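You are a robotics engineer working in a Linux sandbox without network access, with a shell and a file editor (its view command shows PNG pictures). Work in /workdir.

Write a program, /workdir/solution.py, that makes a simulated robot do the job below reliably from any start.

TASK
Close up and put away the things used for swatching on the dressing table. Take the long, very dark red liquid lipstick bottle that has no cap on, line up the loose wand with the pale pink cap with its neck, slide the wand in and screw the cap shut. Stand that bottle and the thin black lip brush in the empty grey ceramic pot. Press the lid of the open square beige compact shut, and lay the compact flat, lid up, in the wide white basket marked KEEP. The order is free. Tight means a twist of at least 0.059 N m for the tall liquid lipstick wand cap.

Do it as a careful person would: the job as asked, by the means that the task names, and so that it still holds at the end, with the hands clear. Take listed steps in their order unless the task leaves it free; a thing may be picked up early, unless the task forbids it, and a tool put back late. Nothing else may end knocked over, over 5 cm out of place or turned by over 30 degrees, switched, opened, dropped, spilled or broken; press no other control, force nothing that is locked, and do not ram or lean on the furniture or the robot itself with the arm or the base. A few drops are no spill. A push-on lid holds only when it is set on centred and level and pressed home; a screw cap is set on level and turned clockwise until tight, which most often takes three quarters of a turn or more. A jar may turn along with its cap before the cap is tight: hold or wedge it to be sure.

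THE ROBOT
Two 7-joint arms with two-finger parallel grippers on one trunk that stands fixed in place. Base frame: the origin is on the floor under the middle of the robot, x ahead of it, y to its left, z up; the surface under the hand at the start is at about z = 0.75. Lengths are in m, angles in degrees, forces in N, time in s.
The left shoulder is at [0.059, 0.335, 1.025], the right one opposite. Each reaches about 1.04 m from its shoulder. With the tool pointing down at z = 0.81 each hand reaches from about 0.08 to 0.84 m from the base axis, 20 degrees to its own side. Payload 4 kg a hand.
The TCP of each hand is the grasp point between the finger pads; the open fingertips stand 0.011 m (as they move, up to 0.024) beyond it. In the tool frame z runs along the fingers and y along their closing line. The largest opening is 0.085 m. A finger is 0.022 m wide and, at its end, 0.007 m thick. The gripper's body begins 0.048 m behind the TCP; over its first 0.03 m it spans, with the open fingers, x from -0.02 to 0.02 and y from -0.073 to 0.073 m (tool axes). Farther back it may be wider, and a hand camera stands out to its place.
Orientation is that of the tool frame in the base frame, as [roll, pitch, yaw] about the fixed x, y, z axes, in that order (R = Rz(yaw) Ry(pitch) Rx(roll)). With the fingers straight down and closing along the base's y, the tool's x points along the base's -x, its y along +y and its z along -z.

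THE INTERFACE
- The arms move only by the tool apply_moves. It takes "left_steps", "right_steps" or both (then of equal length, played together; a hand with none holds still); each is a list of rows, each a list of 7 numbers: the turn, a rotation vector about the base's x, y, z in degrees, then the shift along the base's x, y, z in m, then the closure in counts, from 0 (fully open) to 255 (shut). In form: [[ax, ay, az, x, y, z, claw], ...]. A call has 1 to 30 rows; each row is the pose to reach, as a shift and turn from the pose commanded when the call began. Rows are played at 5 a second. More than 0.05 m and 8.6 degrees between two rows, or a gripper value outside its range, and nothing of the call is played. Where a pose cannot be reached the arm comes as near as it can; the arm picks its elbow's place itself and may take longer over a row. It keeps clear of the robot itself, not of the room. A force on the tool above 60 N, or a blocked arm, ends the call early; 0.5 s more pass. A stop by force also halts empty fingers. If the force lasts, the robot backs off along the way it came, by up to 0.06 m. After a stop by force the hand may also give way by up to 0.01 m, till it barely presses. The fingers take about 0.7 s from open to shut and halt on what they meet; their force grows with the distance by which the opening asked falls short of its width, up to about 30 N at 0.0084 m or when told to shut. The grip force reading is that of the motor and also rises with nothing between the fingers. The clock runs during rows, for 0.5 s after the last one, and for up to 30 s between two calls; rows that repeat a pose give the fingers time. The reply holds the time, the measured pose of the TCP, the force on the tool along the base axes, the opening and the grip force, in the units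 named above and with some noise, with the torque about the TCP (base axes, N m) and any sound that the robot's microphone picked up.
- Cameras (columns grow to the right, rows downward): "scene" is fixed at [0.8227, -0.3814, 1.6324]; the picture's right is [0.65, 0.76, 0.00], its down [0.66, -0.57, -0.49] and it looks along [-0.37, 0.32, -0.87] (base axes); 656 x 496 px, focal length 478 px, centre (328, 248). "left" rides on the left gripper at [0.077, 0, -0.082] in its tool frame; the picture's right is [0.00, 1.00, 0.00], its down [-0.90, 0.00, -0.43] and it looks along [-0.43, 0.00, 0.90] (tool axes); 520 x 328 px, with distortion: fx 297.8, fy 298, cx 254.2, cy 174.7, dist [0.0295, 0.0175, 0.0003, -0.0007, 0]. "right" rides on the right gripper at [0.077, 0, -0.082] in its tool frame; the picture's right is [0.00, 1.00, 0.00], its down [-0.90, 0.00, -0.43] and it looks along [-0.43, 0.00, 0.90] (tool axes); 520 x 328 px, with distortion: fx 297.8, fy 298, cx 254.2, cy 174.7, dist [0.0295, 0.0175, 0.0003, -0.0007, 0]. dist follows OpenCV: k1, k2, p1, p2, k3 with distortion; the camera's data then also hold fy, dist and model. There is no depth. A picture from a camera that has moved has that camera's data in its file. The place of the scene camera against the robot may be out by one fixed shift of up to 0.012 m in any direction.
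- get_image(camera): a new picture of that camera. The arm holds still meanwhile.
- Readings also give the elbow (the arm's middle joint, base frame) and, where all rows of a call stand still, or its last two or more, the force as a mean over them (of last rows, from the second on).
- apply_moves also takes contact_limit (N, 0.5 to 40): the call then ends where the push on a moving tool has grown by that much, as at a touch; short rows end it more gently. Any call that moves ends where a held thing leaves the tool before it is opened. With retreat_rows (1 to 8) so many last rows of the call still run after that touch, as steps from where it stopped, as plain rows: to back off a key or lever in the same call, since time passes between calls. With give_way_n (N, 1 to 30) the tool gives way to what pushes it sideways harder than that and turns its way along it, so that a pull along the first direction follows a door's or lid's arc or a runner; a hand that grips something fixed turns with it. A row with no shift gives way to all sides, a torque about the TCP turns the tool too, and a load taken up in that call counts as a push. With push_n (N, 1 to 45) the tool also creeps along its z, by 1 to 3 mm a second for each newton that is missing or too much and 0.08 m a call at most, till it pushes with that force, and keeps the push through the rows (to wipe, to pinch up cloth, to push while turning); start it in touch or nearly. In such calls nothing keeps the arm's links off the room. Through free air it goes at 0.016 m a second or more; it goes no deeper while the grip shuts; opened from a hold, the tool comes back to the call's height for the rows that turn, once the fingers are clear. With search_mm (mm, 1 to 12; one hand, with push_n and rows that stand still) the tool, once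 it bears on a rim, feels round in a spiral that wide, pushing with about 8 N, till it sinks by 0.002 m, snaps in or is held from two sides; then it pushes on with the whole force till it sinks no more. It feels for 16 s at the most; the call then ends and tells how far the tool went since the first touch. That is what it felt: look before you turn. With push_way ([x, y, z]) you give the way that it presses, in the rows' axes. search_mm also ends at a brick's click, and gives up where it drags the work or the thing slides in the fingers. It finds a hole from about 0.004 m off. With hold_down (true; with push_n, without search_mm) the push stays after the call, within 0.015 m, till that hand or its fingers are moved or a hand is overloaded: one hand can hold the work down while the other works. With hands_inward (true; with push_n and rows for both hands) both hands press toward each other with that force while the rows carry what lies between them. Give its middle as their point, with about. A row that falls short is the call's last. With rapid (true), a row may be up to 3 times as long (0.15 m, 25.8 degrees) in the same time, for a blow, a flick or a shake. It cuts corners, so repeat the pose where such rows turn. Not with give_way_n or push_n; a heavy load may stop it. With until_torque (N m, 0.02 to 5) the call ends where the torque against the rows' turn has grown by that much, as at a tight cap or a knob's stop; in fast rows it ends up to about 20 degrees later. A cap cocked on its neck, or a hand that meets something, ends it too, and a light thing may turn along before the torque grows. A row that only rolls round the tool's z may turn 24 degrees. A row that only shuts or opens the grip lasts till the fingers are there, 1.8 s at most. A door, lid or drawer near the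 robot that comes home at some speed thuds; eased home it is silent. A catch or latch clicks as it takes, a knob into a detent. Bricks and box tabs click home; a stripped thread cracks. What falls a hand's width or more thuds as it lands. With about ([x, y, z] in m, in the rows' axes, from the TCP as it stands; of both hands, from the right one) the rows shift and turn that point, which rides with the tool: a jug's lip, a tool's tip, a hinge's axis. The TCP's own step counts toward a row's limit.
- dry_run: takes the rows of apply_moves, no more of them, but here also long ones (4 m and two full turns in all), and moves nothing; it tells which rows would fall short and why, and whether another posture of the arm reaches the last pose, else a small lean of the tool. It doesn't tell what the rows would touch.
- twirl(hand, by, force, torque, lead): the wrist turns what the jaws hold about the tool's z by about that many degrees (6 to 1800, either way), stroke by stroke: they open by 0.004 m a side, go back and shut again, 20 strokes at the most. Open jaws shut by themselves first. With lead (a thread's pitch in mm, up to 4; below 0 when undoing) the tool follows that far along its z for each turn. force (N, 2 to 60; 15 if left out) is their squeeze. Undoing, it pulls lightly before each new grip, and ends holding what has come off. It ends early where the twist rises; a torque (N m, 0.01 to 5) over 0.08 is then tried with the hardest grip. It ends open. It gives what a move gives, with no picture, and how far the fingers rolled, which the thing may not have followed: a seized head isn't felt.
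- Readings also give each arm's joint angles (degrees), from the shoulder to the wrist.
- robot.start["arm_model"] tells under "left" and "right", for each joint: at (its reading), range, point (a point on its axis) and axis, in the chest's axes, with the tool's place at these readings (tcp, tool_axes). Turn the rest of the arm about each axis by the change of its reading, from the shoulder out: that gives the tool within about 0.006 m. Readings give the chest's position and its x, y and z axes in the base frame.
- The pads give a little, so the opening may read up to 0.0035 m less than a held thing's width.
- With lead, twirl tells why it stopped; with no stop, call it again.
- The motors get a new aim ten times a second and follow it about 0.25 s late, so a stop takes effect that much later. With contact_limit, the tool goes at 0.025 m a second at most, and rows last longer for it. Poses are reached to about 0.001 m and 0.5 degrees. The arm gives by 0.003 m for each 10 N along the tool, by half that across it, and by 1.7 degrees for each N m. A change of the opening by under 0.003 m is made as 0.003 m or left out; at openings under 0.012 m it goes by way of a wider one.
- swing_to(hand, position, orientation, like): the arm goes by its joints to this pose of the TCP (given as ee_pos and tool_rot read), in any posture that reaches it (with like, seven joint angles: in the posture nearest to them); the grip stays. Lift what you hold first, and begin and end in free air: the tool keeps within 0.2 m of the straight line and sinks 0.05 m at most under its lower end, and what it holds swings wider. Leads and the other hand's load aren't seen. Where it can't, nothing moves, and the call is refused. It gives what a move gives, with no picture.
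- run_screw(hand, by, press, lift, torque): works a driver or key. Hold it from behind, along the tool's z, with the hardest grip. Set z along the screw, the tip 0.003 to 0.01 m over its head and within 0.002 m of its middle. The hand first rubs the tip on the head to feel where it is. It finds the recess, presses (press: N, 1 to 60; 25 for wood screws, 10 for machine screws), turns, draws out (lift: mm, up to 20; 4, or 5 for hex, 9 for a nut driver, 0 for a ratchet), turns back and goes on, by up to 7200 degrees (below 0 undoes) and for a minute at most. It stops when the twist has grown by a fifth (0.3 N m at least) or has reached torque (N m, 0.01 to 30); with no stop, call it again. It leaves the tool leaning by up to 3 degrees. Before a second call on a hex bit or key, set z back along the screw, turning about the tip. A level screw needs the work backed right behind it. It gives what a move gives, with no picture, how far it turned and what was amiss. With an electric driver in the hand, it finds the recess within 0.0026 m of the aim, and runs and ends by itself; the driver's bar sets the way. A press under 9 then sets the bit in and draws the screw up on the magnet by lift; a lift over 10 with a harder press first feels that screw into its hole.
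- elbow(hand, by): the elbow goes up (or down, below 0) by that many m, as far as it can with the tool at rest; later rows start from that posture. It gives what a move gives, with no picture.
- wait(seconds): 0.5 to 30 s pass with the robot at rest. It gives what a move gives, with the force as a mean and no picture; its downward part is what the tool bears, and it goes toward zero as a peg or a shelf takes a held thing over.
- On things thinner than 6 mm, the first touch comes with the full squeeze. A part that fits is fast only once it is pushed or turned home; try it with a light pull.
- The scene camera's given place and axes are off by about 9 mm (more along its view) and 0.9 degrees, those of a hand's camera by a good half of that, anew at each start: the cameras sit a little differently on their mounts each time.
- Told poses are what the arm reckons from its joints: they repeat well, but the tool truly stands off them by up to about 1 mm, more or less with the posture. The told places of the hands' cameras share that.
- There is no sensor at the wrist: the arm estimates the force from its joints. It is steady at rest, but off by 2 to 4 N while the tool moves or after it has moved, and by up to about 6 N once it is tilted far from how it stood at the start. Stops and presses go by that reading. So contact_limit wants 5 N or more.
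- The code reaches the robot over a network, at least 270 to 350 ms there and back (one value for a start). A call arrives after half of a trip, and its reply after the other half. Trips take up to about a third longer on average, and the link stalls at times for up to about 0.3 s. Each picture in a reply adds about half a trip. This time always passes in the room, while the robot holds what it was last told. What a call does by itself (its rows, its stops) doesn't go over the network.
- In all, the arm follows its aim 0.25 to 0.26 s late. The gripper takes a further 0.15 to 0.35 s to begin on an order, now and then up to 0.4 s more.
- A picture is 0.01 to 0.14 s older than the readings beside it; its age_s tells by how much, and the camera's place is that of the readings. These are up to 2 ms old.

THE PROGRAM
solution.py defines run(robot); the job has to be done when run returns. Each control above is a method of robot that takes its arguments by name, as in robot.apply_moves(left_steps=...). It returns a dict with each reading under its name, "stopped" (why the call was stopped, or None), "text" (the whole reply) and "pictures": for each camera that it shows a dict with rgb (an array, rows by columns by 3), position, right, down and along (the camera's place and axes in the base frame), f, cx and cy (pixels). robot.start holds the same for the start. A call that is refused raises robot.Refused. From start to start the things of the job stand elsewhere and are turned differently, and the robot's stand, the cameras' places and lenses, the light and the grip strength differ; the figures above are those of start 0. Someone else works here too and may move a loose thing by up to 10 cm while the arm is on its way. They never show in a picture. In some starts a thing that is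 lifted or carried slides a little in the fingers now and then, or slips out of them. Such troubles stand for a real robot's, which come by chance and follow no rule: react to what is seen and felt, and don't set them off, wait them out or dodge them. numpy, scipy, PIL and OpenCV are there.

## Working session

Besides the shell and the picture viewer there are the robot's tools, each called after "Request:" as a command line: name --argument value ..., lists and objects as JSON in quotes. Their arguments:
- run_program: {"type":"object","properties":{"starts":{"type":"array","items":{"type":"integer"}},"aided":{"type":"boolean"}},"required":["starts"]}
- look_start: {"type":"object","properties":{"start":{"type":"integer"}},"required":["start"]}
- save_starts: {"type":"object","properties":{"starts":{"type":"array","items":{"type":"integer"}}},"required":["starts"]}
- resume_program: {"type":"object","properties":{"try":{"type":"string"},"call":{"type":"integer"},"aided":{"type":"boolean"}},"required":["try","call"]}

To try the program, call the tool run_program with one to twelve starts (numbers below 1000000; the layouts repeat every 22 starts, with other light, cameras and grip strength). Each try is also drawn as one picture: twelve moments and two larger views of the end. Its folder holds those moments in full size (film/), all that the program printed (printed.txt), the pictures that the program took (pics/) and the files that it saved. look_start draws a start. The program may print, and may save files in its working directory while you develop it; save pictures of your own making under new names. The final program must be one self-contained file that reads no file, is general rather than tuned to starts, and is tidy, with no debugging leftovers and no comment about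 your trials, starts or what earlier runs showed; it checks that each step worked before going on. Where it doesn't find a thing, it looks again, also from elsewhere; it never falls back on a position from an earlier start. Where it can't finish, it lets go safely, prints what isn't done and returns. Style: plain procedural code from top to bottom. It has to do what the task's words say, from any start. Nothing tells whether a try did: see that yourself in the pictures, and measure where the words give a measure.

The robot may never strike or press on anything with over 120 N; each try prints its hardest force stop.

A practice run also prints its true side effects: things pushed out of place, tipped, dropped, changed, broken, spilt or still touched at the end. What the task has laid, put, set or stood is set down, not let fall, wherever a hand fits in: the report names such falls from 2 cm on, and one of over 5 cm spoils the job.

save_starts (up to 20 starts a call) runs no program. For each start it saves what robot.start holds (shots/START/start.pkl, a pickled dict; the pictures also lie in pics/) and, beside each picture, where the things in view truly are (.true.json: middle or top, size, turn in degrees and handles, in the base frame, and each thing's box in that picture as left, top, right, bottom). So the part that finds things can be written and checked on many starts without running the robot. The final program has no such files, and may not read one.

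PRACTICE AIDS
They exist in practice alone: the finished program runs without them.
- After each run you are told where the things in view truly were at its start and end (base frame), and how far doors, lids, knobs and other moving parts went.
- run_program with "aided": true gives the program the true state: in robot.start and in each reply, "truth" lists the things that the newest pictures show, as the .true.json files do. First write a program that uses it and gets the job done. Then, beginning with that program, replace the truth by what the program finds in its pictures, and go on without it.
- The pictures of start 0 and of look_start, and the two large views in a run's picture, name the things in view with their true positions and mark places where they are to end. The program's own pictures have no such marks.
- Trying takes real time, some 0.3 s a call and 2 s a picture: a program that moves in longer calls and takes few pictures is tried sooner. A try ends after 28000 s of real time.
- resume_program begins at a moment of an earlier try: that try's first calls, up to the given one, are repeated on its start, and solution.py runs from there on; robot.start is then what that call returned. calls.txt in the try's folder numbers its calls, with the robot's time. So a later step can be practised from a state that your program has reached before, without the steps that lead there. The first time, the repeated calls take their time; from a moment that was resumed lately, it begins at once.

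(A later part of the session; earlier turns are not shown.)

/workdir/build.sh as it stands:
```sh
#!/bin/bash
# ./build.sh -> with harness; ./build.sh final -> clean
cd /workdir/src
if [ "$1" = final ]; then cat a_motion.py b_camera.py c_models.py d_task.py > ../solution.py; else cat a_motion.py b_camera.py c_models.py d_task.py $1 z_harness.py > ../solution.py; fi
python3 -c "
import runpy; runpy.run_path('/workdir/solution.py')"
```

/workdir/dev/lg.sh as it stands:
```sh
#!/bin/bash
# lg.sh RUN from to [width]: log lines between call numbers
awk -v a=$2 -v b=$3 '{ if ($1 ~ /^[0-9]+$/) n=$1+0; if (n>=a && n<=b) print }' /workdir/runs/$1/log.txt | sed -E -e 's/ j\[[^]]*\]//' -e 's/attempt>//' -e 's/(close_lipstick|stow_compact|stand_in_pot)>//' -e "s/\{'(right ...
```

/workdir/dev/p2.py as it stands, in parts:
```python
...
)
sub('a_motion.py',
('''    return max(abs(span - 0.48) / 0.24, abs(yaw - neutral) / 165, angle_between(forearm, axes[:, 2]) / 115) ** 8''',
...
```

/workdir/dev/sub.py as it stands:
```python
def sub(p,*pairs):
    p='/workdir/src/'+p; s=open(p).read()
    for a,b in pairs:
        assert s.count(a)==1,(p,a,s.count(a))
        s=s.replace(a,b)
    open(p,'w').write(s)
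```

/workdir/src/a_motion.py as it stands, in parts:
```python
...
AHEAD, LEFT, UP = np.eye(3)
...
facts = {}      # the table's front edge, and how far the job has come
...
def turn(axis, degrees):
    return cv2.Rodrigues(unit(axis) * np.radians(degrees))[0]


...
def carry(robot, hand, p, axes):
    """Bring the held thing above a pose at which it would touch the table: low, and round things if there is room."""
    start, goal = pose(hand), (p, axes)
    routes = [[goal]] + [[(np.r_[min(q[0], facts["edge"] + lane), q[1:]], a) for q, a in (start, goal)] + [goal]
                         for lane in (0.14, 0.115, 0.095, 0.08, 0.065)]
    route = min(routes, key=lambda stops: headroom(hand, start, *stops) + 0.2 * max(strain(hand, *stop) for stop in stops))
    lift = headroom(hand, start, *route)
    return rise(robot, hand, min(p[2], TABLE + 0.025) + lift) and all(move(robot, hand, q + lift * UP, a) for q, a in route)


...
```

```bash
cd /workdir/dev; cp ../src/a_motion.py /tmp/a.py; cat > p4.py <<'E'
from sub import sub
sub('a_motion.py',
('''    routes = [[goal]] + [[(np.r_[min(q[0], facts["edge"] + lane), q[1:]], a) for q, a in (start, goal)] + [goal]
                         for lane in (0.14, 0.115, 0.095, 0.08, 0.065)]
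''','''    routes = [[goal]]
    for yaw, lane in itertools.product((0, -30, 30), (0.14, 0.115, 0.095, 0.08, 0.065)):
        corners = [(np.r_[min(q[0], facts["edge"] + lane), q[1:]], turn(UP, yaw) @ a) for q, a in (start, goal)]
        routes.append(corners + [goal])
'''))
E
python3 p4.py; python3 plan.py 0 1 5 6 12 8 | cut -d'|' -f1,3-8
```

```text
0 wan(.160,.25,-60) L15b0 s.00 | spot(.185,-.14) L15b0 s.04 | W L15b0 s.01 | cap(.160,-.15,150) L15b0 s.02 | P L15b0 s.05 | bru(.160,-.20,150) L15b0 s.00 | P L15b0 s.05 3s
1 wan(.160,.30,-60) L15b0 s.00 | spot(.185,-.12) L15b0 s.20 | W L15b8 s.02 | cap(.160,-.15,150) L15b0 s.02 | P L15b0 s.12 | bru(.160,-.20,150) L15b0 s.04 | P L15b0 s.23 4s
5 wan(.135,.20,30) L15b0 s.00 | spot(.185,-.12) L15b2 s.03 | W L69b10 s.01 | cap(.135,-.15,150) L15b1 s.04 | P L15b0 s.08 | bru(.160,-.25,150) L15b0 s.00 | P L15b0 s.07 4s
6 wan(.135,.20,30) L15b0 s.00 | spot(.185,-.14) L15b2 s.04 | W L63b10 s.01 | cap(.160,-.20,150) L15b1 s.06 | P L15b0 s.06 | bru(.160,-.25,150) L15b0 s.00 | P L15b0 s.06 3s
12 wan(.160,.30,-60) L15b0 s.01 | spot(.185,-.12) L15b0 s.15 | W L15b5 s.02 | cap(.160,-.10,150) L15b0 s.02 | P L15b0 s.09 | bru(.135,-.15,150) L15b0 s.02 | P L15b0 s.22 3s
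8 wan(.160,.30,-60) L15b0 s.01 | spot(.185,-.16) L15b0 s.04 | W L15b4 s.02 | cap(.160,-.10,150) L15b0 s.03 | P L15b0 s.07 | bru(.135,-.15,150) L15b0 s.02 | P L15b0 s.22 3s
```

```bash
cd /workdir/dev; cat > p5.py <<'E'
from sub import sub
sub('a_motion.py',
('''turn(UP, yaw) @ a) for q, a in (start, goal)]''','''turn(UP, yaw) @ axes) for q in (start[0], p)]'''),('(0, -30, 30)','(0, -30, 30, -60, 60)'))
E
python3 p5.py; python3 plan.py | cut -d'|' -f1,3-8 | sed -E 's/ s\.0[0-9]//g; s/L15b0//g'
```

```text
0 wan(.160,.25,-60)  | spot(.185,-.14)  | W  | cap(.160,-.15,150)  | P  | bru(.160,-.20,150)  | P  3s
1 wan(.160,.30,-60)  | spot(.185,-.12)  s.35 | W L15b9 | cap(.160,-.15,150)  | P  s.12 | bru(.160,-.20,150)  | P  s.23 7s
2 wan(.160,.25,30)  | spot(.185,-.14)  | W  | cap(.160,-.15,150)  | P  | bru(.135,-.20,150)  | P  3s
3 wan(.135,.20,30)  | spot(.125,-.10) L15b2 | W  | cap(.135,-.10,150)  | P  | bru(.160,-.20,150)  | P  4s
4 wan(.160,.30,30)  | spot(.185,-.06)  | W L15b3 | cap(.160,-.10,150)  | P  | bru(.135,-.20,150)  | P  4s
5 wan(.135,.20,30)  | spot(.185,-.12) L15b2 | W L69b9 | cap(.135,-.15,150) L15b2 | P  | bru(.160,-.25,150)  | P  6s
6 wan(.135,.20,30)  | spot(.185,-.14) L15b2 | W L57b10 | cap(.160,-.20,150) L15b1 | P  | bru(.160,-.25,150)  | P  6s
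7 wan(.160,.25,30)  | spot(.185,-.12)  | W  | cap(.160,-.15,150)  | P  | bru(.135,-.20,150)  | P  3s
8 wan(.160,.30,-60)  | spot(.185,-.16)  | W L15b4 s.16 | cap(.160,-.10,150)  | P  | bru(.135,-.15,150)  | P  s.22 5s
9 wan(.135,.25,-90)  | spot(.185,-.14)  | W  | cap(.160,-.15,150)  | P  s.12 | bru(.160,-.20,150)  | P  s.23 4s
10 wan(.160,.30,-60)  | spot(.185,-.10)  | W L15b5 | cap(.160,-.10,150)  | P  | bru(.160,-.20,150)  | P  6s
11 wan(.160,.20,30)  | spot(.165,-.08)  | W  | cap(.160,-.10,150)  | P  | bru(.160,-.15,150)  | P  3s
12 wan(.160,.30,-60)  | spot(.185,-.12)  s.20 | W L15b5 | cap(.160,-.10,150)  | P  | bru(.135,-.15,150)  | P  s.22 7s
13 wan(.160,.20,30)  | spot(.105,-.10) L15b2 | W  | cap(.160,-.15,150)  | P  s.10 | bru(.135,-.25,-120)  | P  s.12 4s
14 wan(.160,.20,30)  | spot(.165,-.10) L15b2 | W  | cap(.160,-.10,150)  | P  | bru(.160,-.20,150)  | P  3s
15 wan(.160,.25,-60)  | spot(.185,-.16)  | W  | cap(.160,-.15,150)  | P  | bru(.160,-.20,150)  | P  3s
16 wan(.160,.20,30)  | spot(.165,-.10) L15b2 | W  | cap(.160,-.10,150)  | P  | bru(.160,-.30,-120)  | P  s.18 3s
17 wan(.160,.20,30)  | spot(.125,-.10) L15b2 | W L15b3 | cap(.135,-.10,150)  | P  | bru(.135,-.30,-120)  | P  4s
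18 wan(.160,.30,30)  | spot(.185,-.12)  | W  | cap(.160,-.10,150)  | P  | bru(.135,-.20,150)  | P  4s
19 'keep basket'
20 wan(.160,.30,-60)  | spot(.125,-.10)  | W  | cap(.135,-.10,150)  | P  | bru(.160,-.25,150)  | P  s.10 4s
21 wan(.160,.25,30)  | spot(.185,-.10)  | W L15b3 | cap(.160,-.15,150)  | P  | bru(.135,-.20,150)  | P  4s
```

```bash
cd /workdir/dev; cp /tmp/a.py ../src/a_motion.py; python3 p4.py; cd ..; cat src/{a_motion,b_camera,c_models,d_task,z_harness,e_inject}.py > solution.py; python3 -c "import runpy; runpy.run_path('solution.py')"
```

```text
(no output)
```

Request:
run_program --starts '[155,159,164,166,167,173,174,175]' --aided true

```text
start 155: the program ran to its end; ended at 1024 s after 483 calls; force stops 0; side effects: blush was dropped, not set down; blush compact was let fall 6 cm into its place; picture: runs/025_start155/film.png
truly, at the start (base frame, m): lip brush middle [0.353, -0.23, 0.753], turned -90.0 degrees; brush pot top [0.682, -0.093, 0.754], turned 76.0 degrees; tall liquid lipstick middle [0.384, 0.1, 0.758], turned -90.0 degrees; blush compact lid middle [0.345, -0.006, 0.793], turned to 80.0 degrees (shut 0.0, open 135.0); blush compact middle [0.362, 0.02, 0.754], turned 147.0 degrees; keep basket top [0.588, 0.097, 0.752], turned -6.0 degrees; tall liquid lipstick wand cap middle [0.435, 0.24, 0.758], turned -90.0 degrees; round liquid lipstick wand cap middle [0.61, 0.382, 0.758], turned -139.0 degrees; round liquid lipstick middle [0.595, 0.399, 0.758], turned -139.0 degrees; lipstick carton flap middle [0.609, 0.498, 0.832], turned to -0.0 degrees (shut 0.0, open 170.0); lipstick carton flap middle [0.635, 0.5, 0.832], turned to -0.0 degrees (shut 0.0, open 170.0); keep basket middle [0.588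, 0.097, 0.778], turned -6.0 degrees; lipstick carton middle [0.609, 0.498, 0.792], turned -86.0 degrees; clear-topped lipstick cap middle [0.599, 0.52, 0.803], turned -86.0 degrees; lipstick twist barrel middle [0.599, 0.52, 0.8], turned to -0.0 degrees (shut 0.0, open 360.0); swatch tile middle [0.735, 0.293, 0.753], turned 0.0 degrees
truly, at the end (base frame, m): lip brush middle [0.661, -0.08, 0.827], turned -126.0 degrees; blush compact lid middle [0.586, 0.095, 0.764], turned to -0.0 degrees (shut 0.0, open 135.0); blush compact middle [0.586, 0.095, 0.757], turned -96.0 degrees; keep basket top [0.589, 0.097, 0.752], turned -5.0 degrees; round liquid lipstick middle [0.595, 0.399, 0.758], turned -139.0 degrees; clear-topped lipstick cap middle [0.599, 0.52, 0.803], turned -86.0 degrees; lipstick carton middle [0.609, 0.498, 0.792], turned -86.0 degrees; round liquid lipstick wand cap middle [0.61, 0.382, 0.758], turned -139.0 degrees; lipstick carton middle [0.635, 0.5, 0.792], turned -86.0 degrees; cooler door middle [0.737, -0.365, 0.88], turned to 0.0 degrees (shut 0.0, open 115.0); lip stain basket middle [0.615, 0.6, 0.778], turned -86.0 degrees; give away basket middle [0.43, 0.7, 0.778], turned -90.0 degrees; keep basket middle [0.589, 0.097, 0.778], turned -5.0 degrees; swatch tile middle [0.735, 0.293, 0.753], turned 0.0 degrees; right unit top drawer middle [0.555, -0.29, 0.612], slid to 0.0 (shut 0.0, open 0.4)
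truly, parts that move: blush compact lid turns from 0 (shut) to 135 (open) degrees: 80 at the start, -0 to 80 on the way, -0 at the end; lipstick carton flap turns from 0 (shut) to 170 (open) degrees: -0 at the start, -0 to -0 on the way, -0 at the end; lipstick carton flap turns from 0 (shut) to 170 (open) degrees: -0 at the start, -0 to -0 on the way, -0 at the end; lipstick twist barrel turns from 0 (shut) to 360 (open) degrees: -0 at the start, -0 to -0 on the way, -0 at the end; lipstick twist barrel turns from 0 (shut) to 360 (open) degrees: -0 at the start, -0 to -0 on the way, -0 at the end; lipstick bullet slides from 0 (shut) to 16 (open) mm: -0 at the start, -0 to -0 on the way, -0 at the end; lipstick twist barrel turns from 0 (shut) to 360 (open) degrees: -0 at the start, -0 to -0 on the way, -0 at the end; cooler door turns from 0 (shut) to 115 (open) degrees: 0 at the start, 0 to 0 on the way, 0 at the end
Done.

start 159: the program ran to its end; ended at 913 s after 449 calls; force stops 0; side effects: none; picture: runs/025_start159/film.png
truly, at the start (base frame, m): lip brush middle [0.453, -0.28, 0.753], turned -90.0 degrees; brush pot top [0.788, -0.206, 0.754], turned -114.0 degrees; tall liquid lipstick middle [0.484, 0.05, 0.758], turned -90.0 degrees; blush compact lid middle [0.579, -0.229, 0.793], turned to 80.0 degrees (shut 0.0, open 135.0); blush compact middle [0.595, -0.202, 0.754], turned 149.0 degrees; keep basket top [0.695, -0.024, 0.752], turned -12.0 degrees; cooler door middle [0.837, -0.415, 0.88], turned to 0.0 degrees (shut 0.0, open 115.0); tall liquid lipstick wand cap middle [0.535, 0.19, 0.758], turned -90.0 degrees; brush pot middle [0.788, -0.206, 0.792], turned -114.0 degrees; keep basket middle [0.695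, -0.024, 0.778], turned -12.0 degrees; right unit top drawer middle [0.655, -0.34, 0.612], slid to 0.0 (shut 0.0, open 0.4)
truly, at the end (base frame, m): lip brush middle [0.801, -0.201, 0.817], turned 168.0 degrees; brush pot top [0.788, -0.204, 0.754], turned -113.0 degrees; tall liquid lipstick middle [0.785, -0.196, 0.8], turned -76.0 degrees; blush compact lid middle [0.676, -0.02, 0.764], turned to -0.0 degrees (shut 0.0, open 135.0); blush compact middle [0.676, -0.02, 0.757], turned 78.0 degrees; keep basket top [0.696, -0.024, 0.752], turned -12.0 degrees; lipstick carton flap middle [0.709, 0.448, 0.832], turned to -0.0 degrees (shut 0.0, open 170.0); lipstick bullet middle [0.7, 0.47, 0.808], slid to -0.0 (shut 0.0, open 0.016); clear-topped lipstick cap middle [0.7, 0.47, 0.803], turned -86.0 degrees; lipstick twist barrel middle [0.7, 0.47, 0.8], turned to -0.0 degrees (shut 0.0, open 360.0); lipstick bullet middle [0.699, 0.489, 0.808], slid to -0.0 (shut 0.0, open 0.016); clear-topped lipstick cap middle [0.699, 0.489, 0.803], turned -86.0 degrees; lipstick twist barrel middle [0.699, 0.489, 0.8], turned to -0.0 degrees (shut 0.0, open 360.0); lipstick bullet middle [0.696, 0.511, 0.808], slid to -0.0 (shut 0.0, open 0.016); clear-topped lipstick cap middle [0.696, 0.511, 0.803], turned -86.0 degrees; lipstick carton middle [0.709, 0.448, 0.792], turned -86.0 degrees
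truly, parts that move: blush compact lid turns from 0 (shut) to 135 (open) degrees: 80 at the start, -0 to 80 on the way, -0 at the end; cooler door turns from 0 (shut) to 115 (open) degrees: 0 at the start, 0 to 0 on the way, 0 at the end; right unit top drawer slides from 0 (shut) to 400 (open) mm: 0 at the start, 0 to 0 on the way, 0 at the end; lipstick carton flap turns from 0 (shut) to 170 (open) degrees: -0 at the start, -0 to -0 on the way, -0 at the end; lipstick twist barrel turns from 0 (shut) to 360 (open) degrees: -0 at the start, -0 to -0 on the way, -0 at the end; lipstick carton flap turns from 0 (shut) to 170 (open) degrees: -0 at the start, -0 to -0 on the way, -0 at the end; lipstick carton flap turns from 0 (shut) to 170 (open) degrees: -0 at the start, -0 to -0 on the way, -0 at the end; parcel scale tare button slides from 0 (shut) to 2 (open) mm: -0 at the start, -0 to -0 on the way, -0 at the end
Done.

start 164: the program ran to its end; ended at 1113 s after 526 calls; force stops 0; side effects: none; picture: runs/025_start164/film.png
truly, at the start (base frame, m): lip brush middle [0.403, -0.23, 0.753], turned -90.0 degrees; tall liquid lipstick middle [0.434, 0.1, 0.758], turned -90.0 degrees; blush compact lid middle [0.408, -0.059, 0.793], turned to 80.0 degrees (shut 0.0, open 135.0); blush compact middle [0.388, -0.083, 0.754], turned -39.0 degrees; keep basket top [0.643, 0.119, 0.752], turned -178.0 degrees; tall liquid lipstick wand cap middle [0.485, 0.24, 0.758], turned -90.0 degrees; keep basket middle [0.643, 0.119, 0.778], turned -178.0 degrees; brush pot middle [0.689, -0.26, 0.792], turned -101.0 degrees; round liquid lipstick wand cap middle [0.66, 0.382, 0.758], turned -139.0 degrees; round liquid lipstick middle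 [0.646, 0.399, 0.758], turned -139.0 degrees; cooler door middle [0.787, -0.365, 0.88], turned to 0.0 degrees (shut 0.0, open 115.0); swatch tile middle [0.785, 0.293, 0.753], turned 0.0 degrees; lipstick carton flap middle [0.659, 0.498, 0.832], turned to -0.0 degrees (shut 0.0, open 170.0); lipstick carton flap middle [0.686, 0.5, 0.832], turned to -0.0 degrees (shut 0.0, open 170.0); lipstick carton middle [0.659, 0.498, 0.792], turned -86.0 degrees; clear-topped lipstick cap middle [0.65, 0.52, 0.803], turned -86.0 degrees
truly, at the end (base frame, m): lip brush middle [0.667, -0.248, 0.828], turned -141.0 degrees; brush pot top [0.689, -0.26, 0.754], turned -101.0 degrees; tall liquid lipstick middle [0.686, -0.254, 0.8], turned 119.0 degrees; blush compact lid middle [0.643, 0.119, 0.764], turned to -0.0 degrees (shut 0.0, open 135.0); blush compact middle [0.643, 0.119, 0.757], turned -88.0 degrees; keep basket top [0.643, 0.119, 0.752], turned -178.0 degrees; lipstick carton flap middle [0.659, 0.498, 0.832], turned to -0.0 degrees (shut 0.0, open 170.0); round liquid lipstick middle [0.646, 0.399, 0.758], turned -139.0 degrees; clear-topped lipstick cap middle [0.65, 0.52, 0.803], turned -86.0 degrees; tall liquid lipstick wand cap middle [0.686, -0.254, 0.813], turned -67.0 degrees; lipstick carton flap middle [0.686, 0.5, 0.832], turned to -0.0 degrees (shut 0.0, open 170.0); lipstick carton middle [0.659, 0.498, 0.792], turned -86.0 degrees; clear-topped lipstick cap middle [0.649, 0.539, 0.803], turned -86.0 degrees; clear-topped lipstick cap middle [0.646, 0.561, 0.803], turned -86.0 degrees; round liquid lipstick wand cap middle [0.66, 0.382, 0.758], turned -139.0 degrees; clear-topped lipstick cap middle [0.67, 0.541, 0.803], turned -90.0 degrees
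truly, parts that move: blush compact lid turns from 0 (shut) to 135 (open) degrees: 80 at the start, -0 to 80 on the way, -0 at the end; cooler door turns from 0 (shut) to 115 (open) degrees: 0 at the start, 0 to 0 on the way, 0 at the end; lipstick carton flap turns from 0 (shut) to 170 (open) degrees: -0 at the start, -0 to -0 on the way, -0 at the end; lipstick carton flap turns from 0 (shut) to 170 (open) degrees: -0 at the start, -0 to -0 on the way, -0 at the end; parcel scale tare button slides from 0 (shut) to 2 (open) mm: -0 at the start, -0 to -0 on the way, -0 at the end; lipstick carton flap turns from 0 (shut) to 170 (open) degrees: -0 at the start, -0 to -0 on the way, -0 at the end; right unit top drawer slides from 0 (shut) to 400 (open) mm: 0 at the start, 0 to 0 on the way, 0 at the end; right unit second drawer slides from 0 (shut) to 400 (open) mm: 0 at the start, 0 to 0 on the way, 0 at the end
Done.

start 166: the program ran to its end; ended at 1267 s after 584 calls; force stops 0; side effects: none; picture: runs/025_start166/film.png
truly, at the start (base frame, m): lip brush middle [0.353, -0.18, 0.753], turned -90.0 degrees; brush pot top [0.708, -0.121, 0.754], turned 70.0 degrees; tall liquid lipstick middle [0.384, 0.15, 0.758], turned -90.0 degrees; blush compact lid middle [0.435, -0.097, 0.793], turned to 80.0 degrees (shut 0.0, open 135.0); blush compact middle [0.458, -0.075, 0.754], turned 134.0 degrees; keep basket top [0.6, 0.115, 0.752], turned 8.0 degrees; tall liquid lipstick wand cap middle [0.435, 0.29, 0.758], turned -90.0 degrees; keep basket middle [0.6, 0.115, 0.778], turned 8.0 degrees; round liquid lipstick wand cap middle [0.61, 0.432, 0.758], turned -139.0 degrees; round liquid lipstick middle [0.595, 0.449, 0.758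], turned -139.0 degrees; cooler door middle [0.737, -0.315, 0.88], turned to 0.0 degrees (shut 0.0, open 115.0); swatch tile middle [0.735, 0.343, 0.753], turned 0.0 degrees; brush pot middle [0.708, -0.121, 0.792], turned 70.0 degrees; lipstick carton flap middle [0.609, 0.548, 0.832], turned to -0.0 degrees (shut 0.0, open 170.0); lipstick carton flap middle [0.635, 0.55, 0.832], turned to -0.0 degrees (shut 0.0, open 170.0); lipstick carton middle [0.609, 0.548, 0.792], turned -86.0 degrees
truly, at the end (base frame, m): lip brush middle [0.716, -0.109, 0.817], turned 59.0 degrees; tall liquid lipstick middle [0.716, -0.123, 0.8], turned -152.0 degrees; blush compact lid middle [0.6, 0.118, 0.764], turned to -0.0 degrees (shut 0.0, open 135.0); blush compact middle [0.6, 0.118, 0.757], turned -83.0 degrees; keep basket top [0.6, 0.115, 0.752], turned 8.0 degrees; lipstick carton flap middle [0.609, 0.548, 0.832], turned to -0.0 degrees (shut 0.0, open 170.0); round liquid lipstick middle [0.595, 0.449, 0.758], turned -139.0 degrees; round liquid lipstick wand cap middle [0.61, 0.432, 0.758], turned -139.0 degrees; lipstick carton flap middle [0.635, 0.55, 0.832], turned to -0.0 degrees (shut 0.0, open 170.0); lipstick carton middle [0.609, 0.548, 0.792], turned -86.0 degrees; clear-topped lipstick cap middle [0.599, 0.589, 0.803], turned -86.0 degrees; cooler door middle [0.737, -0.315, 0.88], turned to 0.0 degrees (shut 0.0, open 115.0); lipstick carton middle [0.635, 0.55, 0.792], turned -86.0 degrees; clear-topped lipstick cap middle [0.596, 0.611, 0.803], turned -86.0 degrees; clear-topped lipstick cap middle [0.62, 0.591, 0.803], turned -90.0 degrees; clear-topped lipstick cap middle [0.641, 0.575, 0.803], turned -86.0 degrees
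truly, parts that move: blush compact lid turns from 0 (shut) to 135 (open) degrees: 80 at the start, -0 to 80 on the way, -0 at the end; cooler door turns from 0 (shut) to 115 (open) degrees: 0 at the start, 0 to 0 on the way, 0 at the end; lipstick carton flap turns from 0 (shut) to 170 (open) degrees: -0 at the start, -0 to -0 on the way, -0 at the end; lipstick carton flap turns from 0 (shut) to 170 (open) degrees: -0 at the start, -0 to -0 on the way, -0 at the end; make-up remover spray trigger turns from 0 (shut) to 20 (open) degrees: -0 at the start, -0 to -0 on the way, -0 at the end; parcel scale tare button slides from 0 (shut) to 2 (open) mm: -0 at the start, -0 to -0 on the way, -0 at the end; lipstick carton flap turns from 0 (shut) to 170 (open) degrees: -0 at the start, -0 to -0 on the way, -0 at the end
Done.

start 167: the program ran to its end; ended at 943 s after 463 calls; force stops 0; side effects: none; picture: runs/025_start167/film.png
truly, at the start (base frame, m): lip brush middle [0.403, -0.28, 0.753], turned -90.0 degrees; brush pot top [0.621, -0.237, 0.754], turned -11.0 degrees; tall liquid lipstick middle [0.434, 0.05, 0.758], turned -90.0 degrees; blush compact lid middle [0.517, -0.075, 0.793], turned to 80.0 degrees (shut 0.0, open 135.0); blush compact middle [0.49, -0.059, 0.754], turned -121.0 degrees; keep basket top [0.651, 0.025, 0.752], turned 83.0 degrees; brush pot middle [0.621, -0.237, 0.792], turned -11.0 degrees; tall liquid lipstick wand cap middle [0.485, 0.19, 0.758], turned -90.0 degrees; cooler door middle [0.787, -0.415, 0.88], turned to 0.0 degrees (shut 0.0, open 115.0); keep basket middle [0.651, 0.025, 0.778], turned 83.0 degrees; parcel scale tare button middle [0.829, -0.13, 0.769], slid to -0.0 (shut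 0.0, open 0.002); round liquid lipstick wand cap middle [0.66, 0.332, 0.758], turned -139.0 degrees; round liquid lipstick middle [0.646, 0.349, 0.758], turned -139.0 degrees; desk calendar middle [0.87, -0.255, 0.785], turned -90.0 degrees
truly, at the end (base frame, m): lip brush middle [0.606, -0.237, 0.818], turned 113.0 degrees; tall liquid lipstick middle [0.617, -0.229, 0.8], turned 6.0 degrees; blush compact lid middle [0.634, 0.067, 0.764], turned to -0.0 degrees (shut 0.0, open 135.0); blush compact middle [0.634, 0.067, 0.757], turned 83.0 degrees; keep basket top [0.652, 0.025, 0.752], turned 83.0 degrees; tall liquid lipstick wand cap middle [0.617, -0.229, 0.813], turned -98.0 degrees; clear-topped lipstick cap middle [0.65, 0.47, 0.803], turned -86.0 degrees; clear-topped lipstick cap middle [0.649, 0.489, 0.803], turned -86.0 degrees; clear-topped lipstick cap middle [0.646, 0.511, 0.803], turned -86.0 degrees; lipstick carton middle [0.659, 0.448, 0.792], turned -86.0 degrees; brush pot middle [0.621, -0.237, 0.792], turned -11.0 degrees; round liquid lipstick middle [0.646, 0.349, 0.758], turned -139.0 degrees; clear-topped lipstick middle [0.65, 0.47, 0.766], turned -86.0 degrees; clear-topped lipstick middle [0.649, 0.489, 0.766], turned -86.0 degrees; clear-topped lipstick middle [0.646, 0.511, 0.766], turned -86.0 degrees; give away basket middle [0.48, 0.65, 0.778], turned -90.0 degrees
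truly, parts that move: blush compact lid turns from 0 (shut) to 135 (open) degrees: 80 at the start, -0 to 80 on the way, -0 at the end; cooler door turns from 0 (shut) to 115 (open) degrees: 0 at the start, 0 to 0 on the way, 0 at the end; parcel scale tare button slides from 0 (shut) to 2 (open) mm: -0 at the start, -0 to -0 on the way, -0 at the end; lipstick carton flap turns from 0 (shut) to 170 (open) degrees: -0 at the start, -0 to -0 on the way, -0 at the end; lipstick twist barrel turns from 0 (shut) to 360 (open) degrees: -0 at the start, -0 to -0 on the way, -0 at the end; lipstick carton flap turns from 0 (shut) to 170 (open) degrees: -0 at the start, -0 to -0 on the way, -0 at the end; lipstick twist barrel turns from 0 (shut) to 360 (open) degrees: -0 at the start, -0 to -0 on the way, -0 at the end; lipstick carton flap turns from 0 (shut) to 170 (open) degrees: -0 at the start, -0 to -0 on the way, -0 at the end
Done.

start 173: the program ran to its end; ended at 905 s after 415 calls; force stops 0; side effects: none; picture: runs/025_start173/film.png
truly, at the start (base frame, m): lip brush middle [0.403, -0.18, 0.753], turned -90.0 degrees; brush pot top [0.71, -0.157, 0.754], turned -65.0 degrees; tall liquid lipstick middle [0.434, 0.15, 0.758], turned -90.0 degrees; blush compact lid middle [0.432, 0.064, 0.793], turned to 80.0 degrees (shut 0.0, open 135.0); blush compact middle [0.401, 0.066, 0.754], turned -94.0 degrees; keep basket top [0.698, 0.15, 0.752], turned -90.0 degrees; tall liquid lipstick wand cap middle [0.485, 0.29, 0.758], turned -90.0 degrees; brush pot middle [0.71, -0.157, 0.792], turned -65.0 degrees; keep basket middle [0.698, 0.15, 0.778], turned -90.0 degrees; cooler door middle [0.787, -0.315, 0.88], turned to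 0.0 degrees (shut 0.0, open 115.0)
truly, at the end (base frame, m): lip brush middle [0.695, -0.156, 0.817], turned 12.0 degrees; brush pot top [0.71, -0.157, 0.754], turned -66.0 degrees; tall liquid lipstick middle [0.705, -0.148, 0.8], turned 83.0 degrees; blush compact lid middle [0.716, 0.171, 0.764], turned to -0.0 degrees (shut 0.0, open 135.0); blush compact middle [0.716, 0.171, 0.757], turned -90.0 degrees; keep basket top [0.699, 0.149, 0.752], turned -90.0 degrees; round liquid lipstick middle [0.646, 0.449, 0.758], turned -139.0 degrees; lipstick carton flap middle [0.659, 0.548, 0.832], turned to -0.0 degrees (shut 0.0, open 170.0); round liquid lipstick wand cap middle [0.66, 0.432, 0.758], turned -139.0 degrees; clear-topped lipstick cap middle [0.65, 0.57, 0.803], turned -86.0 degrees; lipstick carton flap middle [0.686, 0.55, 0.832], turned to -0.0 degrees (shut 0.0, open 170.0); lipstick carton middle [0.659, 0.548, 0.792], turned -86.0 degrees; clear-topped lipstick cap middle [0.649, 0.589, 0.803], turned -86.0 degrees; clear-topped lipstick cap middle [0.646, 0.611, 0.803], turned -86.0 degrees; lipstick carton middle [0.686, 0.55, 0.792], turned -86.0 degrees; clear-topped lipstick cap middle [0.67, 0.591, 0.803], turned -90.0 degrees
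truly, parts that move: blush compact lid turns from 0 (shut) to 135 (open) degrees: 80 at the start, -0 to 80 on the way, -0 at the end; cooler door turns from 0 (shut) to 115 (open) degrees: 0 at the start, 0 to 0 on the way, 0 at the end; lipstick carton flap turns from 0 (shut) to 170 (open) degrees: -0 at the start, -0 to -0 on the way, -0 at the end; lipstick carton flap turns from 0 (shut) to 170 (open) degrees: -0 at the start, -0 to -0 on the way, -0 at the end; lipstick twist barrel turns from 0 (shut) to 360 (open) degrees: -0 at the start, -0 to -0 on the way, -0 at the end; parcel scale tare button slides from 0 (shut) to 2 (open) mm: -0 at the start, -0 to -0 on the way, -0 at the end; lipstick carton flap turns from 0 (shut) to 170 (open) degrees: -0 at the start, -0 to -0 on the way, -0 at the end
Done.

start 174: the program ran to its end; ended at 1007 s after 459 calls; force stops 0; side effects: blush compact was let fall 5 cm into its place; picture: runs/025_start174/film.png
truly, at the start (base frame, m): lip brush middle [0.403, -0.18, 0.753], turned -90.0 degrees; brush pot top [0.611, -0.177, 0.754], turned -124.0 degrees; tall liquid lipstick middle [0.434, 0.15, 0.758], turned -90.0 degrees; blush compact lid middle [0.426, -0.102, 0.793], turned to 80.0 degrees (shut 0.0, open 135.0); blush compact middle [0.449, -0.081, 0.754], turned 132.0 degrees; keep basket top [0.674, 0.05, 0.752], turned 99.0 degrees; tall liquid lipstick wand cap middle [0.485, 0.29, 0.758], turned -90.0 degrees; keep basket middle [0.674, 0.05, 0.778], turned 99.0 degrees; brush pot middle [0.611, -0.177, 0.792], turned -124.0 degrees; cooler door middle [0.787, -0.315, 0.88], turned to 0.0 degrees (shut 0.0, open 115.0); round liquid lipstick wand cap middle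 [0.66, 0.432, 0.758], turned -139.0 degrees; round liquid lipstick middle [0.646, 0.449, 0.758], turned -139.0 degrees; swatch tile middle [0.785, 0.343, 0.753], turned 0.0 degrees
truly, at the end (base frame, m): lip brush middle [0.594, -0.174, 0.818], turned 83.0 degrees; brush pot top [0.61, -0.176, 0.754], turned -125.0 degrees; tall liquid lipstick middle [0.606, -0.17, 0.8], turned -79.0 degrees; blush compact lid middle [0.645, 0.088, 0.764], turned to -0.0 degrees (shut 0.0, open 135.0); blush compact middle [0.645, 0.088, 0.757], turned -171.0 degrees; keep basket top [0.674, 0.05, 0.752], turned 99.0 degrees; tall liquid lipstick wand cap middle [0.606, -0.17, 0.813], turned 159.0 degrees; round liquid lipstick middle [0.646, 0.449, 0.758], turned -139.0 degrees; lipstick carton flap middle [0.659, 0.548, 0.832], turned to -0.0 degrees (shut 0.0, open 170.0); brush pot middle [0.61, -0.176, 0.792], turned -125.0 degrees; round liquid lipstick wand cap middle [0.66, 0.432, 0.758], turned -139.0 degrees; clear-topped lipstick cap middle [0.65, 0.57, 0.803], turned -86.0 degrees; lipstick carton flap middle [0.686, 0.55, 0.832], turned to -0.0 degrees (shut 0.0, open 170.0); lipstick carton middle [0.659, 0.548, 0.792], turned -86.0 degrees; clear-topped lipstick cap middle [0.649, 0.589, 0.803], turned -86.0 degrees; clear-topped lipstick cap middle [0.646, 0.611, 0.803], turned -86.0 degrees
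truly, parts that move: blush compact lid turns from 0 (shut) to 135 (open) degrees: 80 at the start, -0 to 80 on the way, -0 at the end; cooler door turns from 0 (shut) to 115 (open) degrees: 0 at the start, 0 to 0 on the way, 0 at the end; parcel scale tare button slides from 0 (shut) to 2 (open) mm: -0 at the start, -0 to -0 on the way, -0 at the end; lipstick carton flap turns from 0 (shut) to 170 (open) degrees: -0 at the start, -0 to -0 on the way, -0 at the end; lipstick carton flap turns from 0 (shut) to 170 (open) degrees: -0 at the start, -0 to -0 on the way, -0 at the end
Done.

start 175: the program ran to its end; ended at 1099 s after 533 calls; force stops 0; side effects: none; picture: runs/025_start175/film.png
truly, at the start (base frame, m): lip brush middle [0.453, -0.23, 0.753], turned -90.0 degrees; brush pot top [0.786, -0.14, 0.754], turned 155.0 degrees; tall liquid lipstick middle [0.484, 0.1, 0.758], turned -90.0 degrees; blush compact lid middle [0.575, -0.167, 0.793], turned to 80.0 degrees (shut 0.0, open 135.0); blush compact middle [0.544, -0.169, 0.754], turned -86.0 degrees; keep basket top [0.696, 0.066, 0.752], turned 105.0 degrees; tall liquid lipstick wand cap middle [0.535, 0.24, 0.758], turned -90.0 degrees; keep basket middle [0.696, 0.066, 0.778], turned 105.0 degrees; cooler door middle [0.837, -0.365, 0.88], turned to 0.0 degrees (shut 0.0, open 115.0); brush pot middle [0.786, -0.14, 0.792], turned 155.0 degrees; right unit top drawer middle [0.655, -0.29, 0.612], slid to 0.0 (shut 0.0, open 0.4)
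truly, at the end (base frame, m): lip brush middle [0.8, -0.142, 0.817], turned -141.0 degrees; brush pot top [0.786, -0.14, 0.754], turned 155.0 degrees; tall liquid lipstick middle [0.782, -0.133, 0.8], turned 122.0 degrees; blush compact lid middle [0.538, -0.049, 0.753], turned to -0.0 degrees (shut 0.0, open 135.0); blush compact middle [0.538, -0.049, 0.761], turned -60.0 degrees; keep basket top [0.696, 0.066, 0.752], turned 105.0 degrees; round liquid lipstick middle [0.695, 0.399, 0.758], turned -139.0 degrees; lipstick carton middle [0.709, 0.498, 0.792], turned -86.0 degrees; round liquid lipstick wand cap middle [0.71, 0.382, 0.758], turned -139.0 degrees; lipstick carton middle [0.735, 0.5, 0.792], turned -86.0 degrees; give away basket middle [0.53, 0.7, 0.778], turned -90.0 degrees; lip stain basket middle [0.715, 0.6, 0.778], turned -86.0 degrees; cooler door middle [0.837, -0.365, 0.88], turned to 0.0 degrees (shut 0.0, open 115.0)
truly, parts that move: blush compact lid turns from 0 (shut) to 135 (open) degrees: 80 at the start, -0 to 80 on the way, -0 at the end; cooler door turns from 0 (shut) to 115 (open) degrees: 0 at the start, 0 to 0 on the way, 0 at the end; right unit top drawer slides from 0 (shut) to 400 (open) mm: 0 at the start, 0 to 0 on the way, 0 at the end; lipstick carton flap turns from 0 (shut) to 170 (open) degrees: -0 at the start, -0 to -0 on the way, -0 at the end; parcel scale tare button slides from 0 (shut) to 2 (open) mm: -0 at the start, -0 to -0 on the way, -0 at the end; lipstick carton flap turns from 0 (shut) to 170 (open) degrees: -0 at the start, -0 to -0 on the way, -0 at the end; lipstick carton flap turns from 0 (shut) to 170 (open) degrees: -0 at the start, -0 to -0 on the way, -0 at the end; lipstick twist barrel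 turns from 0 (shut) to 360 (open) degrees: -0 at the start, -0 to -0 on the way, -0 at the end
Not done: lay the compact in the basket.
```

```bash
cd /workdir; ./build.sh; for s in 155 174 175; do echo == $s; dev/lg.sh 025_start$s 36 230 190 | grep -E "INJ compact|left the tool|compact_plan|take \(.*compact|lay \(.*\.75[2]?\]|stow_compact \(|release>set_fingers.*cmp|turn_over>set" | head -40; done; grep -c INJ runs/025*/log.txt | cut -d: -f2 | tr '\n' ' '; grep -h "INJ compact" runs/025*/log.txt | grep -o "cmp(.*" | tr '\n' ' '
```

```text
== 155
 = take (.,left,compact,(0,1,0)) -> True 
 42 t97 l lay>carry><genexpr> p[.5869,.0988,.8447] F[.7,-.9,-1.2] w.0/29.6 STOP:INJ compact stow_compact>lay cmp((.569,.096,.757),-110.0,0)
 = lay (.,left,([.5867,.0988,.752],[.9957,-.0924,.0])) -> False 
 = stow_compact (.) -> False 
 = compact_plan () -> (left,0,([.5708,.0963,.75],[-.3456,-.9384,.0]),([.5869,.0992,.752],[-.0998,-.995,.0])) 
 = take (.,left,compact,(0,1,0)) -> True 
 64 t137 l lay>feel p[.5868,.1003,.7716] F[1.3,.5,-.3] w.0679/36.6 STOP:INJ compact stow_compact>lay cmp((.586,.095,.757),-96.0,0)
 66 t140 l lay>release>set_fingers p[.5866,.1001,.7726] F[1.2,.4,-.5] w.0787/.0 cmp((.586,.095,.757),-96.0,0)
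 = lay (.,left,([.5869,.0992,.752],[-.0998,-.995,.0])) -> True 
 = stow_compact (.) -> True 
== 174
 = take (.,left,compact,(0,1,0)) -> True 
 41 t95 l lay>carry>rise p[.4495,-.0796,.8444] F[.5,-.7,.8] w.0/25.1 STOP:INJ compact stow_compact>lay cmp((.451,-.077,.754),125.0,0)
 = lay (.,left,([.642,.087,.752],[.987,.1606,.0])) -> False 
 = stow_compact (.) -> False 
 = compact_plan () -> (left,0,([.4508,-.0772,.75],[.5581,-.8298,.0]),([.642,.0872,.752],[.9872,.1597,.0])) 
 = take (.,left,compact,(0,1,0)) -> True 
 62 t144 l lay>feel p[.6413,.0868,.8209] F[-.2,.4,.5] w.0/23.2 STOP:INJ compact stow_compact>lay cmp((.648,.088,.757),-170.0,0)
 = lay (.,left,([.642,.0872,.752],[.9872,.1597,.0])) -> False 
 = stow_compact (.) -> False 
 = compact_plan () -> (left,0,([.6455,.0883,.75],[.9857,.1686,.0]),([.6422,.0875,.752],[.987,.1606,.0])) 
 = take (.,left,compact,(0,1,0)) -> True 
 85 t182 l lay>release>set_fingers p[.6414,.0871,.7712] F[-.2,.3,1.1] w.0792/.0 cmp((.645,.088,.757),-171.0,0)
 = lay (.,left,([.6422,.0875,.752],[.987,.1606,.0])) -> True 
 = stow_compact (.) -> True 
== 175
 = take (.,left,compact,(0,1,20)) -> True 
 42 t98 l lay>carry><genexpr> p[.65,-.0084,.8475] F[.4,-.6,-.6] w.0/12.9 STOP:INJ compact stow_compact>lay cmp((.553,-.06,.761),-72.0,180)
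 = lay (.,left,([.6981,.069,.752],[.2593,-.9658,.0])) -> False 
 = stow_compact (.) -> False 
 = compact_plan () -> (left,0,([.5543,-.0597,.75],[.9487,.3161,.0]),([.668,.1028,.752],[-.9658,-.2592,.0])) 
 = take (.,left,compact,(0,1,0)) -> True 
 = stow_compact (.) -> False 
 70 t150 l free_hands>lay_aside>lay>release>set_fingers p[.5395,-.0498,.7681] F[-.5,.7,-.5] w.0792/.0 cmp((.539,-.05,.761),-60.0,180)
 = lay (.,left,([.539,-.05,.75],[.866,.5,.0])) -> True 
 = compact_plan () -> (left,0,([.5413,-.0492,.75],[-.8623,-.5065,.0]),([.6677,.102,.752],[.9651,.262,.0])) 
 = take (.,left,compact,(0,1,0)) -> True 
 = stow_compact (.) -> False 
 = lay (.,left,([.539,-.05,.75],[-.866,-.5,.0])) -> True 
 = compact_plan () -> (left,0,([.5415,-.0485,.75],[.8698,.4935,.0]),([.668,.102,.752],[.9641,.2657,.0])) 
 = take (.,left,compact,(0,1,0)) -> True 
 = stow_compact (.) -> False 
 = lay (.,left,([.539,-.05,.75],[.866,.5,.0])) -> True 
 = compact_plan () -> (left,0,([.542,-.0507,.75],[.4902,-.8716,.0]),([.6682,.1026,.752],[.9658,.2592,.0])) 
 = take (.,left,compact,(0,1,0)) -> True 
 = stow_compact (.) -> False 
148 t310 l free_hands>lay_aside>lay>release>set_fingers p[.5393,-.0504,.7683] F[.4,.2,.7] w.0792/.0 cmp((.541,-.051,.761),-60.0,180)
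 = lay (.,left,([.539,-.05,.75],[.5,-.866,.0])) -> True 
 = compact_plan () -> (left,10,([.5425,-.0502,.75],[.5,-.866,.0]),([.6928,.0884,.752],[.2611,-.9653,.0])) 
 = take (.,left,compact,(0,1,10)) -> True 
 = stow_compact (.) -> False 
174 t361 l free_hands>lay_aside>lay>release>set_fingers p[.5403,-.0531,.7701] F[-.7,.7,-.4] w.0792/.0 cmp((.539,-.051,.761),-60.0,180)
 = lay (.,left,([.539,-.05,.75],[.5,-.866,.0])) -> True 
 = compact_plan () -> (left,10,([.5408,-.0502,.75],[.8698,.4935,.0]),([.6927,.0885,.752],[.2592,-.9658,.0])) 
 = take (.,left,compact,(0,1,10)) -> True 
 = stow_compact (.) -> False 
200 t410 l free_hands>lay_aside>lay>release>set_fingers p[.5419,-.0483,.7702] F[.2,1.2,-1.2] w.0796/.0 cmp((.539,-.051,.761),-61.0,180)
 = lay (.,left,([.539,-.05,.75],[.866,.5,.0])) -> True 
 = compact_plan () -> (left,20,([.5405,-.0507,.75],[.4815,-.8765,.0]),([.6975,.069,.752],[.2628,-.9648,.0])) 
 = take (.,left,compact,(0,1,20)) -> True 
 = stow_compact (.) -> False 
226 t461 l free_hands>lay_aside>lay>release>set_fingers p[.5402,-.0516,.7721] F[.6,.5,-.4] w.0792/.1 cmp((.538,-.049,.761),-60.0,180) lid-.0
 = lay (.,left,([.539,-.05,.75],[.5,-.866,.0])) -> True 
7 7 7 7 6 7 7 6 cmp((0.569,0.096,0.757),-110.0,0) cmp((0.586,0.095,0.757),-96.0,0) cmp((0.696,-0.02,0.757),77.0,0) cmp((0.676,-0.02,0.757),78.0,0) cmp((0.445,-0.038,0.754),-27.0,0) cmp((0.446,-0.036,0.754),-26.0,0) cmp((0.568,0.074,0.757),179.0,0) bas((0.6,0.115,0.778),7.0,0) cmp((0.6,0.118,0.757),-83.0,0) cmp((0.518,0.078,0.761),174.0,180) cmp((0.487,0.0,0.761),-81.0,180) bas((0.652,0.025,0.778),83.0,0) cmp((0.528,0.116,0.754),-92.0,0) cmp((0.673,0.17,0.757),-90.0,0) cmp((0.451,-0.077,0.754),125.0,0) cmp((0.648,0.088,0.757),-170.0,0) cmp((0.553,-0.06,0.761),-72.0,180) 
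```

```bash
cd /workdir; awk '$1>=58 && $1<=66 && $1 ~ /^[0-9]+$/' runs/025_start175/log.txt | cut -c1-330; grep -h "turn_over" runs/025_start167/log.txt | head -4 | cut -c1-200
```

```text
 58 t127  l attempt>stow_compact>take p[0.5535,-0.0612,0.7907] F[-0.8,0.6,0.0] w0.0853/0.0 j[39,57,2,61,-2,61,-54]  
 59 t129  l attempt>stow_compact>take>feel p[0.5519,-0.0592,0.771] F[0.9,0.5,0.1] w0.0853/0.1 j[39,58,2,62,-2,58,-55]  
 60 t132  l attempt>stow_compact>take>feel p[0.553,-0.0609,0.7622] F[-1.2,0.2,-0.3] w0.0819/0.0 j[39,59,2,62,-2,58,-55] STOP:stopped in row 8 (left hand): the force on the tool changed  
 61 t133  l attempt>stow_compact>take p[0.5522,-0.0589,0.7671] F[-0.2,0.4,-0.3] w0.0827/0.1 j[39,58,2,63,-2,58,-54]  
 62 t135  l attempt>stow_compact>take>set_fingers p[0.5523,-0.0591,0.7671] F[0.2,-0.1,0.0] w0.068/23.6 j[39,58,2,62,-2,58,-54]  {'right_mean force': [-0.13, -0.21, 0.47]} cmp((0.552,-0.059,0.761),-72.0,180)
 63 t138  r attempt>stow_compact>turn_over>travel p[0.5171,-0.1116,0.9236] F[0.2,0.1,-1.2] w0.0853/0.0 j[-23,55,-20,102,-65,68,60]  {'right hand out of reach, approached as far as the arm can': 'row 11 (row 11: the arm would meet the other arm; short by 0.023 m and 6.0 degrees)'}
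 64 t141  r attempt>free_hands>make_room>park>travel p[0.4194,-0.3798,0.9999] F[0.4,0.1,-2.0] w0.0853/0.1 j[-6,10,2,104,0,65,8]  
 65 t142  l attempt>free_hands>lay_aside>lay>carry>rise p[0.5523,-0.06,0.7822] F[0.8,0.6,-1.4] w0.068/23.4 j[39,57,2,62,-2,60,-54]   cmp((0.552,-0.06,0.776),-72.0,180)
 66 t144  l attempt>free_hands>lay_aside>lay>carry><genexpr> p[0.5392,-0.0501,0.7821] F[0.0,0.4,-1.7] w0.068/24.1 j[40,55,5,67,-5,57,-65]   cmp((0.539,-0.05,0.776),-59.0,180)
 62 t124  r attempt>stow_compact>turn_over>travel p[0.4825,-0.0645,0.9103] F[-0.4,0.4,-1.5] w0.0853/0.0 j[-27,69,-31,107,-69,63,74]  
 63 t127  l attempt>stow_compact>turn_over>travel>rise p[0.5163,0.0774,0.88] F[0.8,-0.3,-0.1] w0.068/36.3 j[32,37,5,85,-4,57,-19]   cmp((0.518,0.077,0.874),174.0,180)
 64 t133  l attempt>stow_compact>turn_over>travel p[0.4826,0.0167,0.9088] F[-0.5,-1.3,1.9] w0.068/37.0 j[-40,96,-72,107,-20,25,125]   cmp((0.483,0.01,0.91),101.0,90) lid0.3
 65 t136  r attempt>stow_compact>turn_over p[0.4827,-0.004,0.9106] F[-0.8,-0.6,-1.6] w0.0853/0.0 j[-21,70,-35,107,-76,58,77]   cmp((0.482,0.011,0.91),103.0,90)
```

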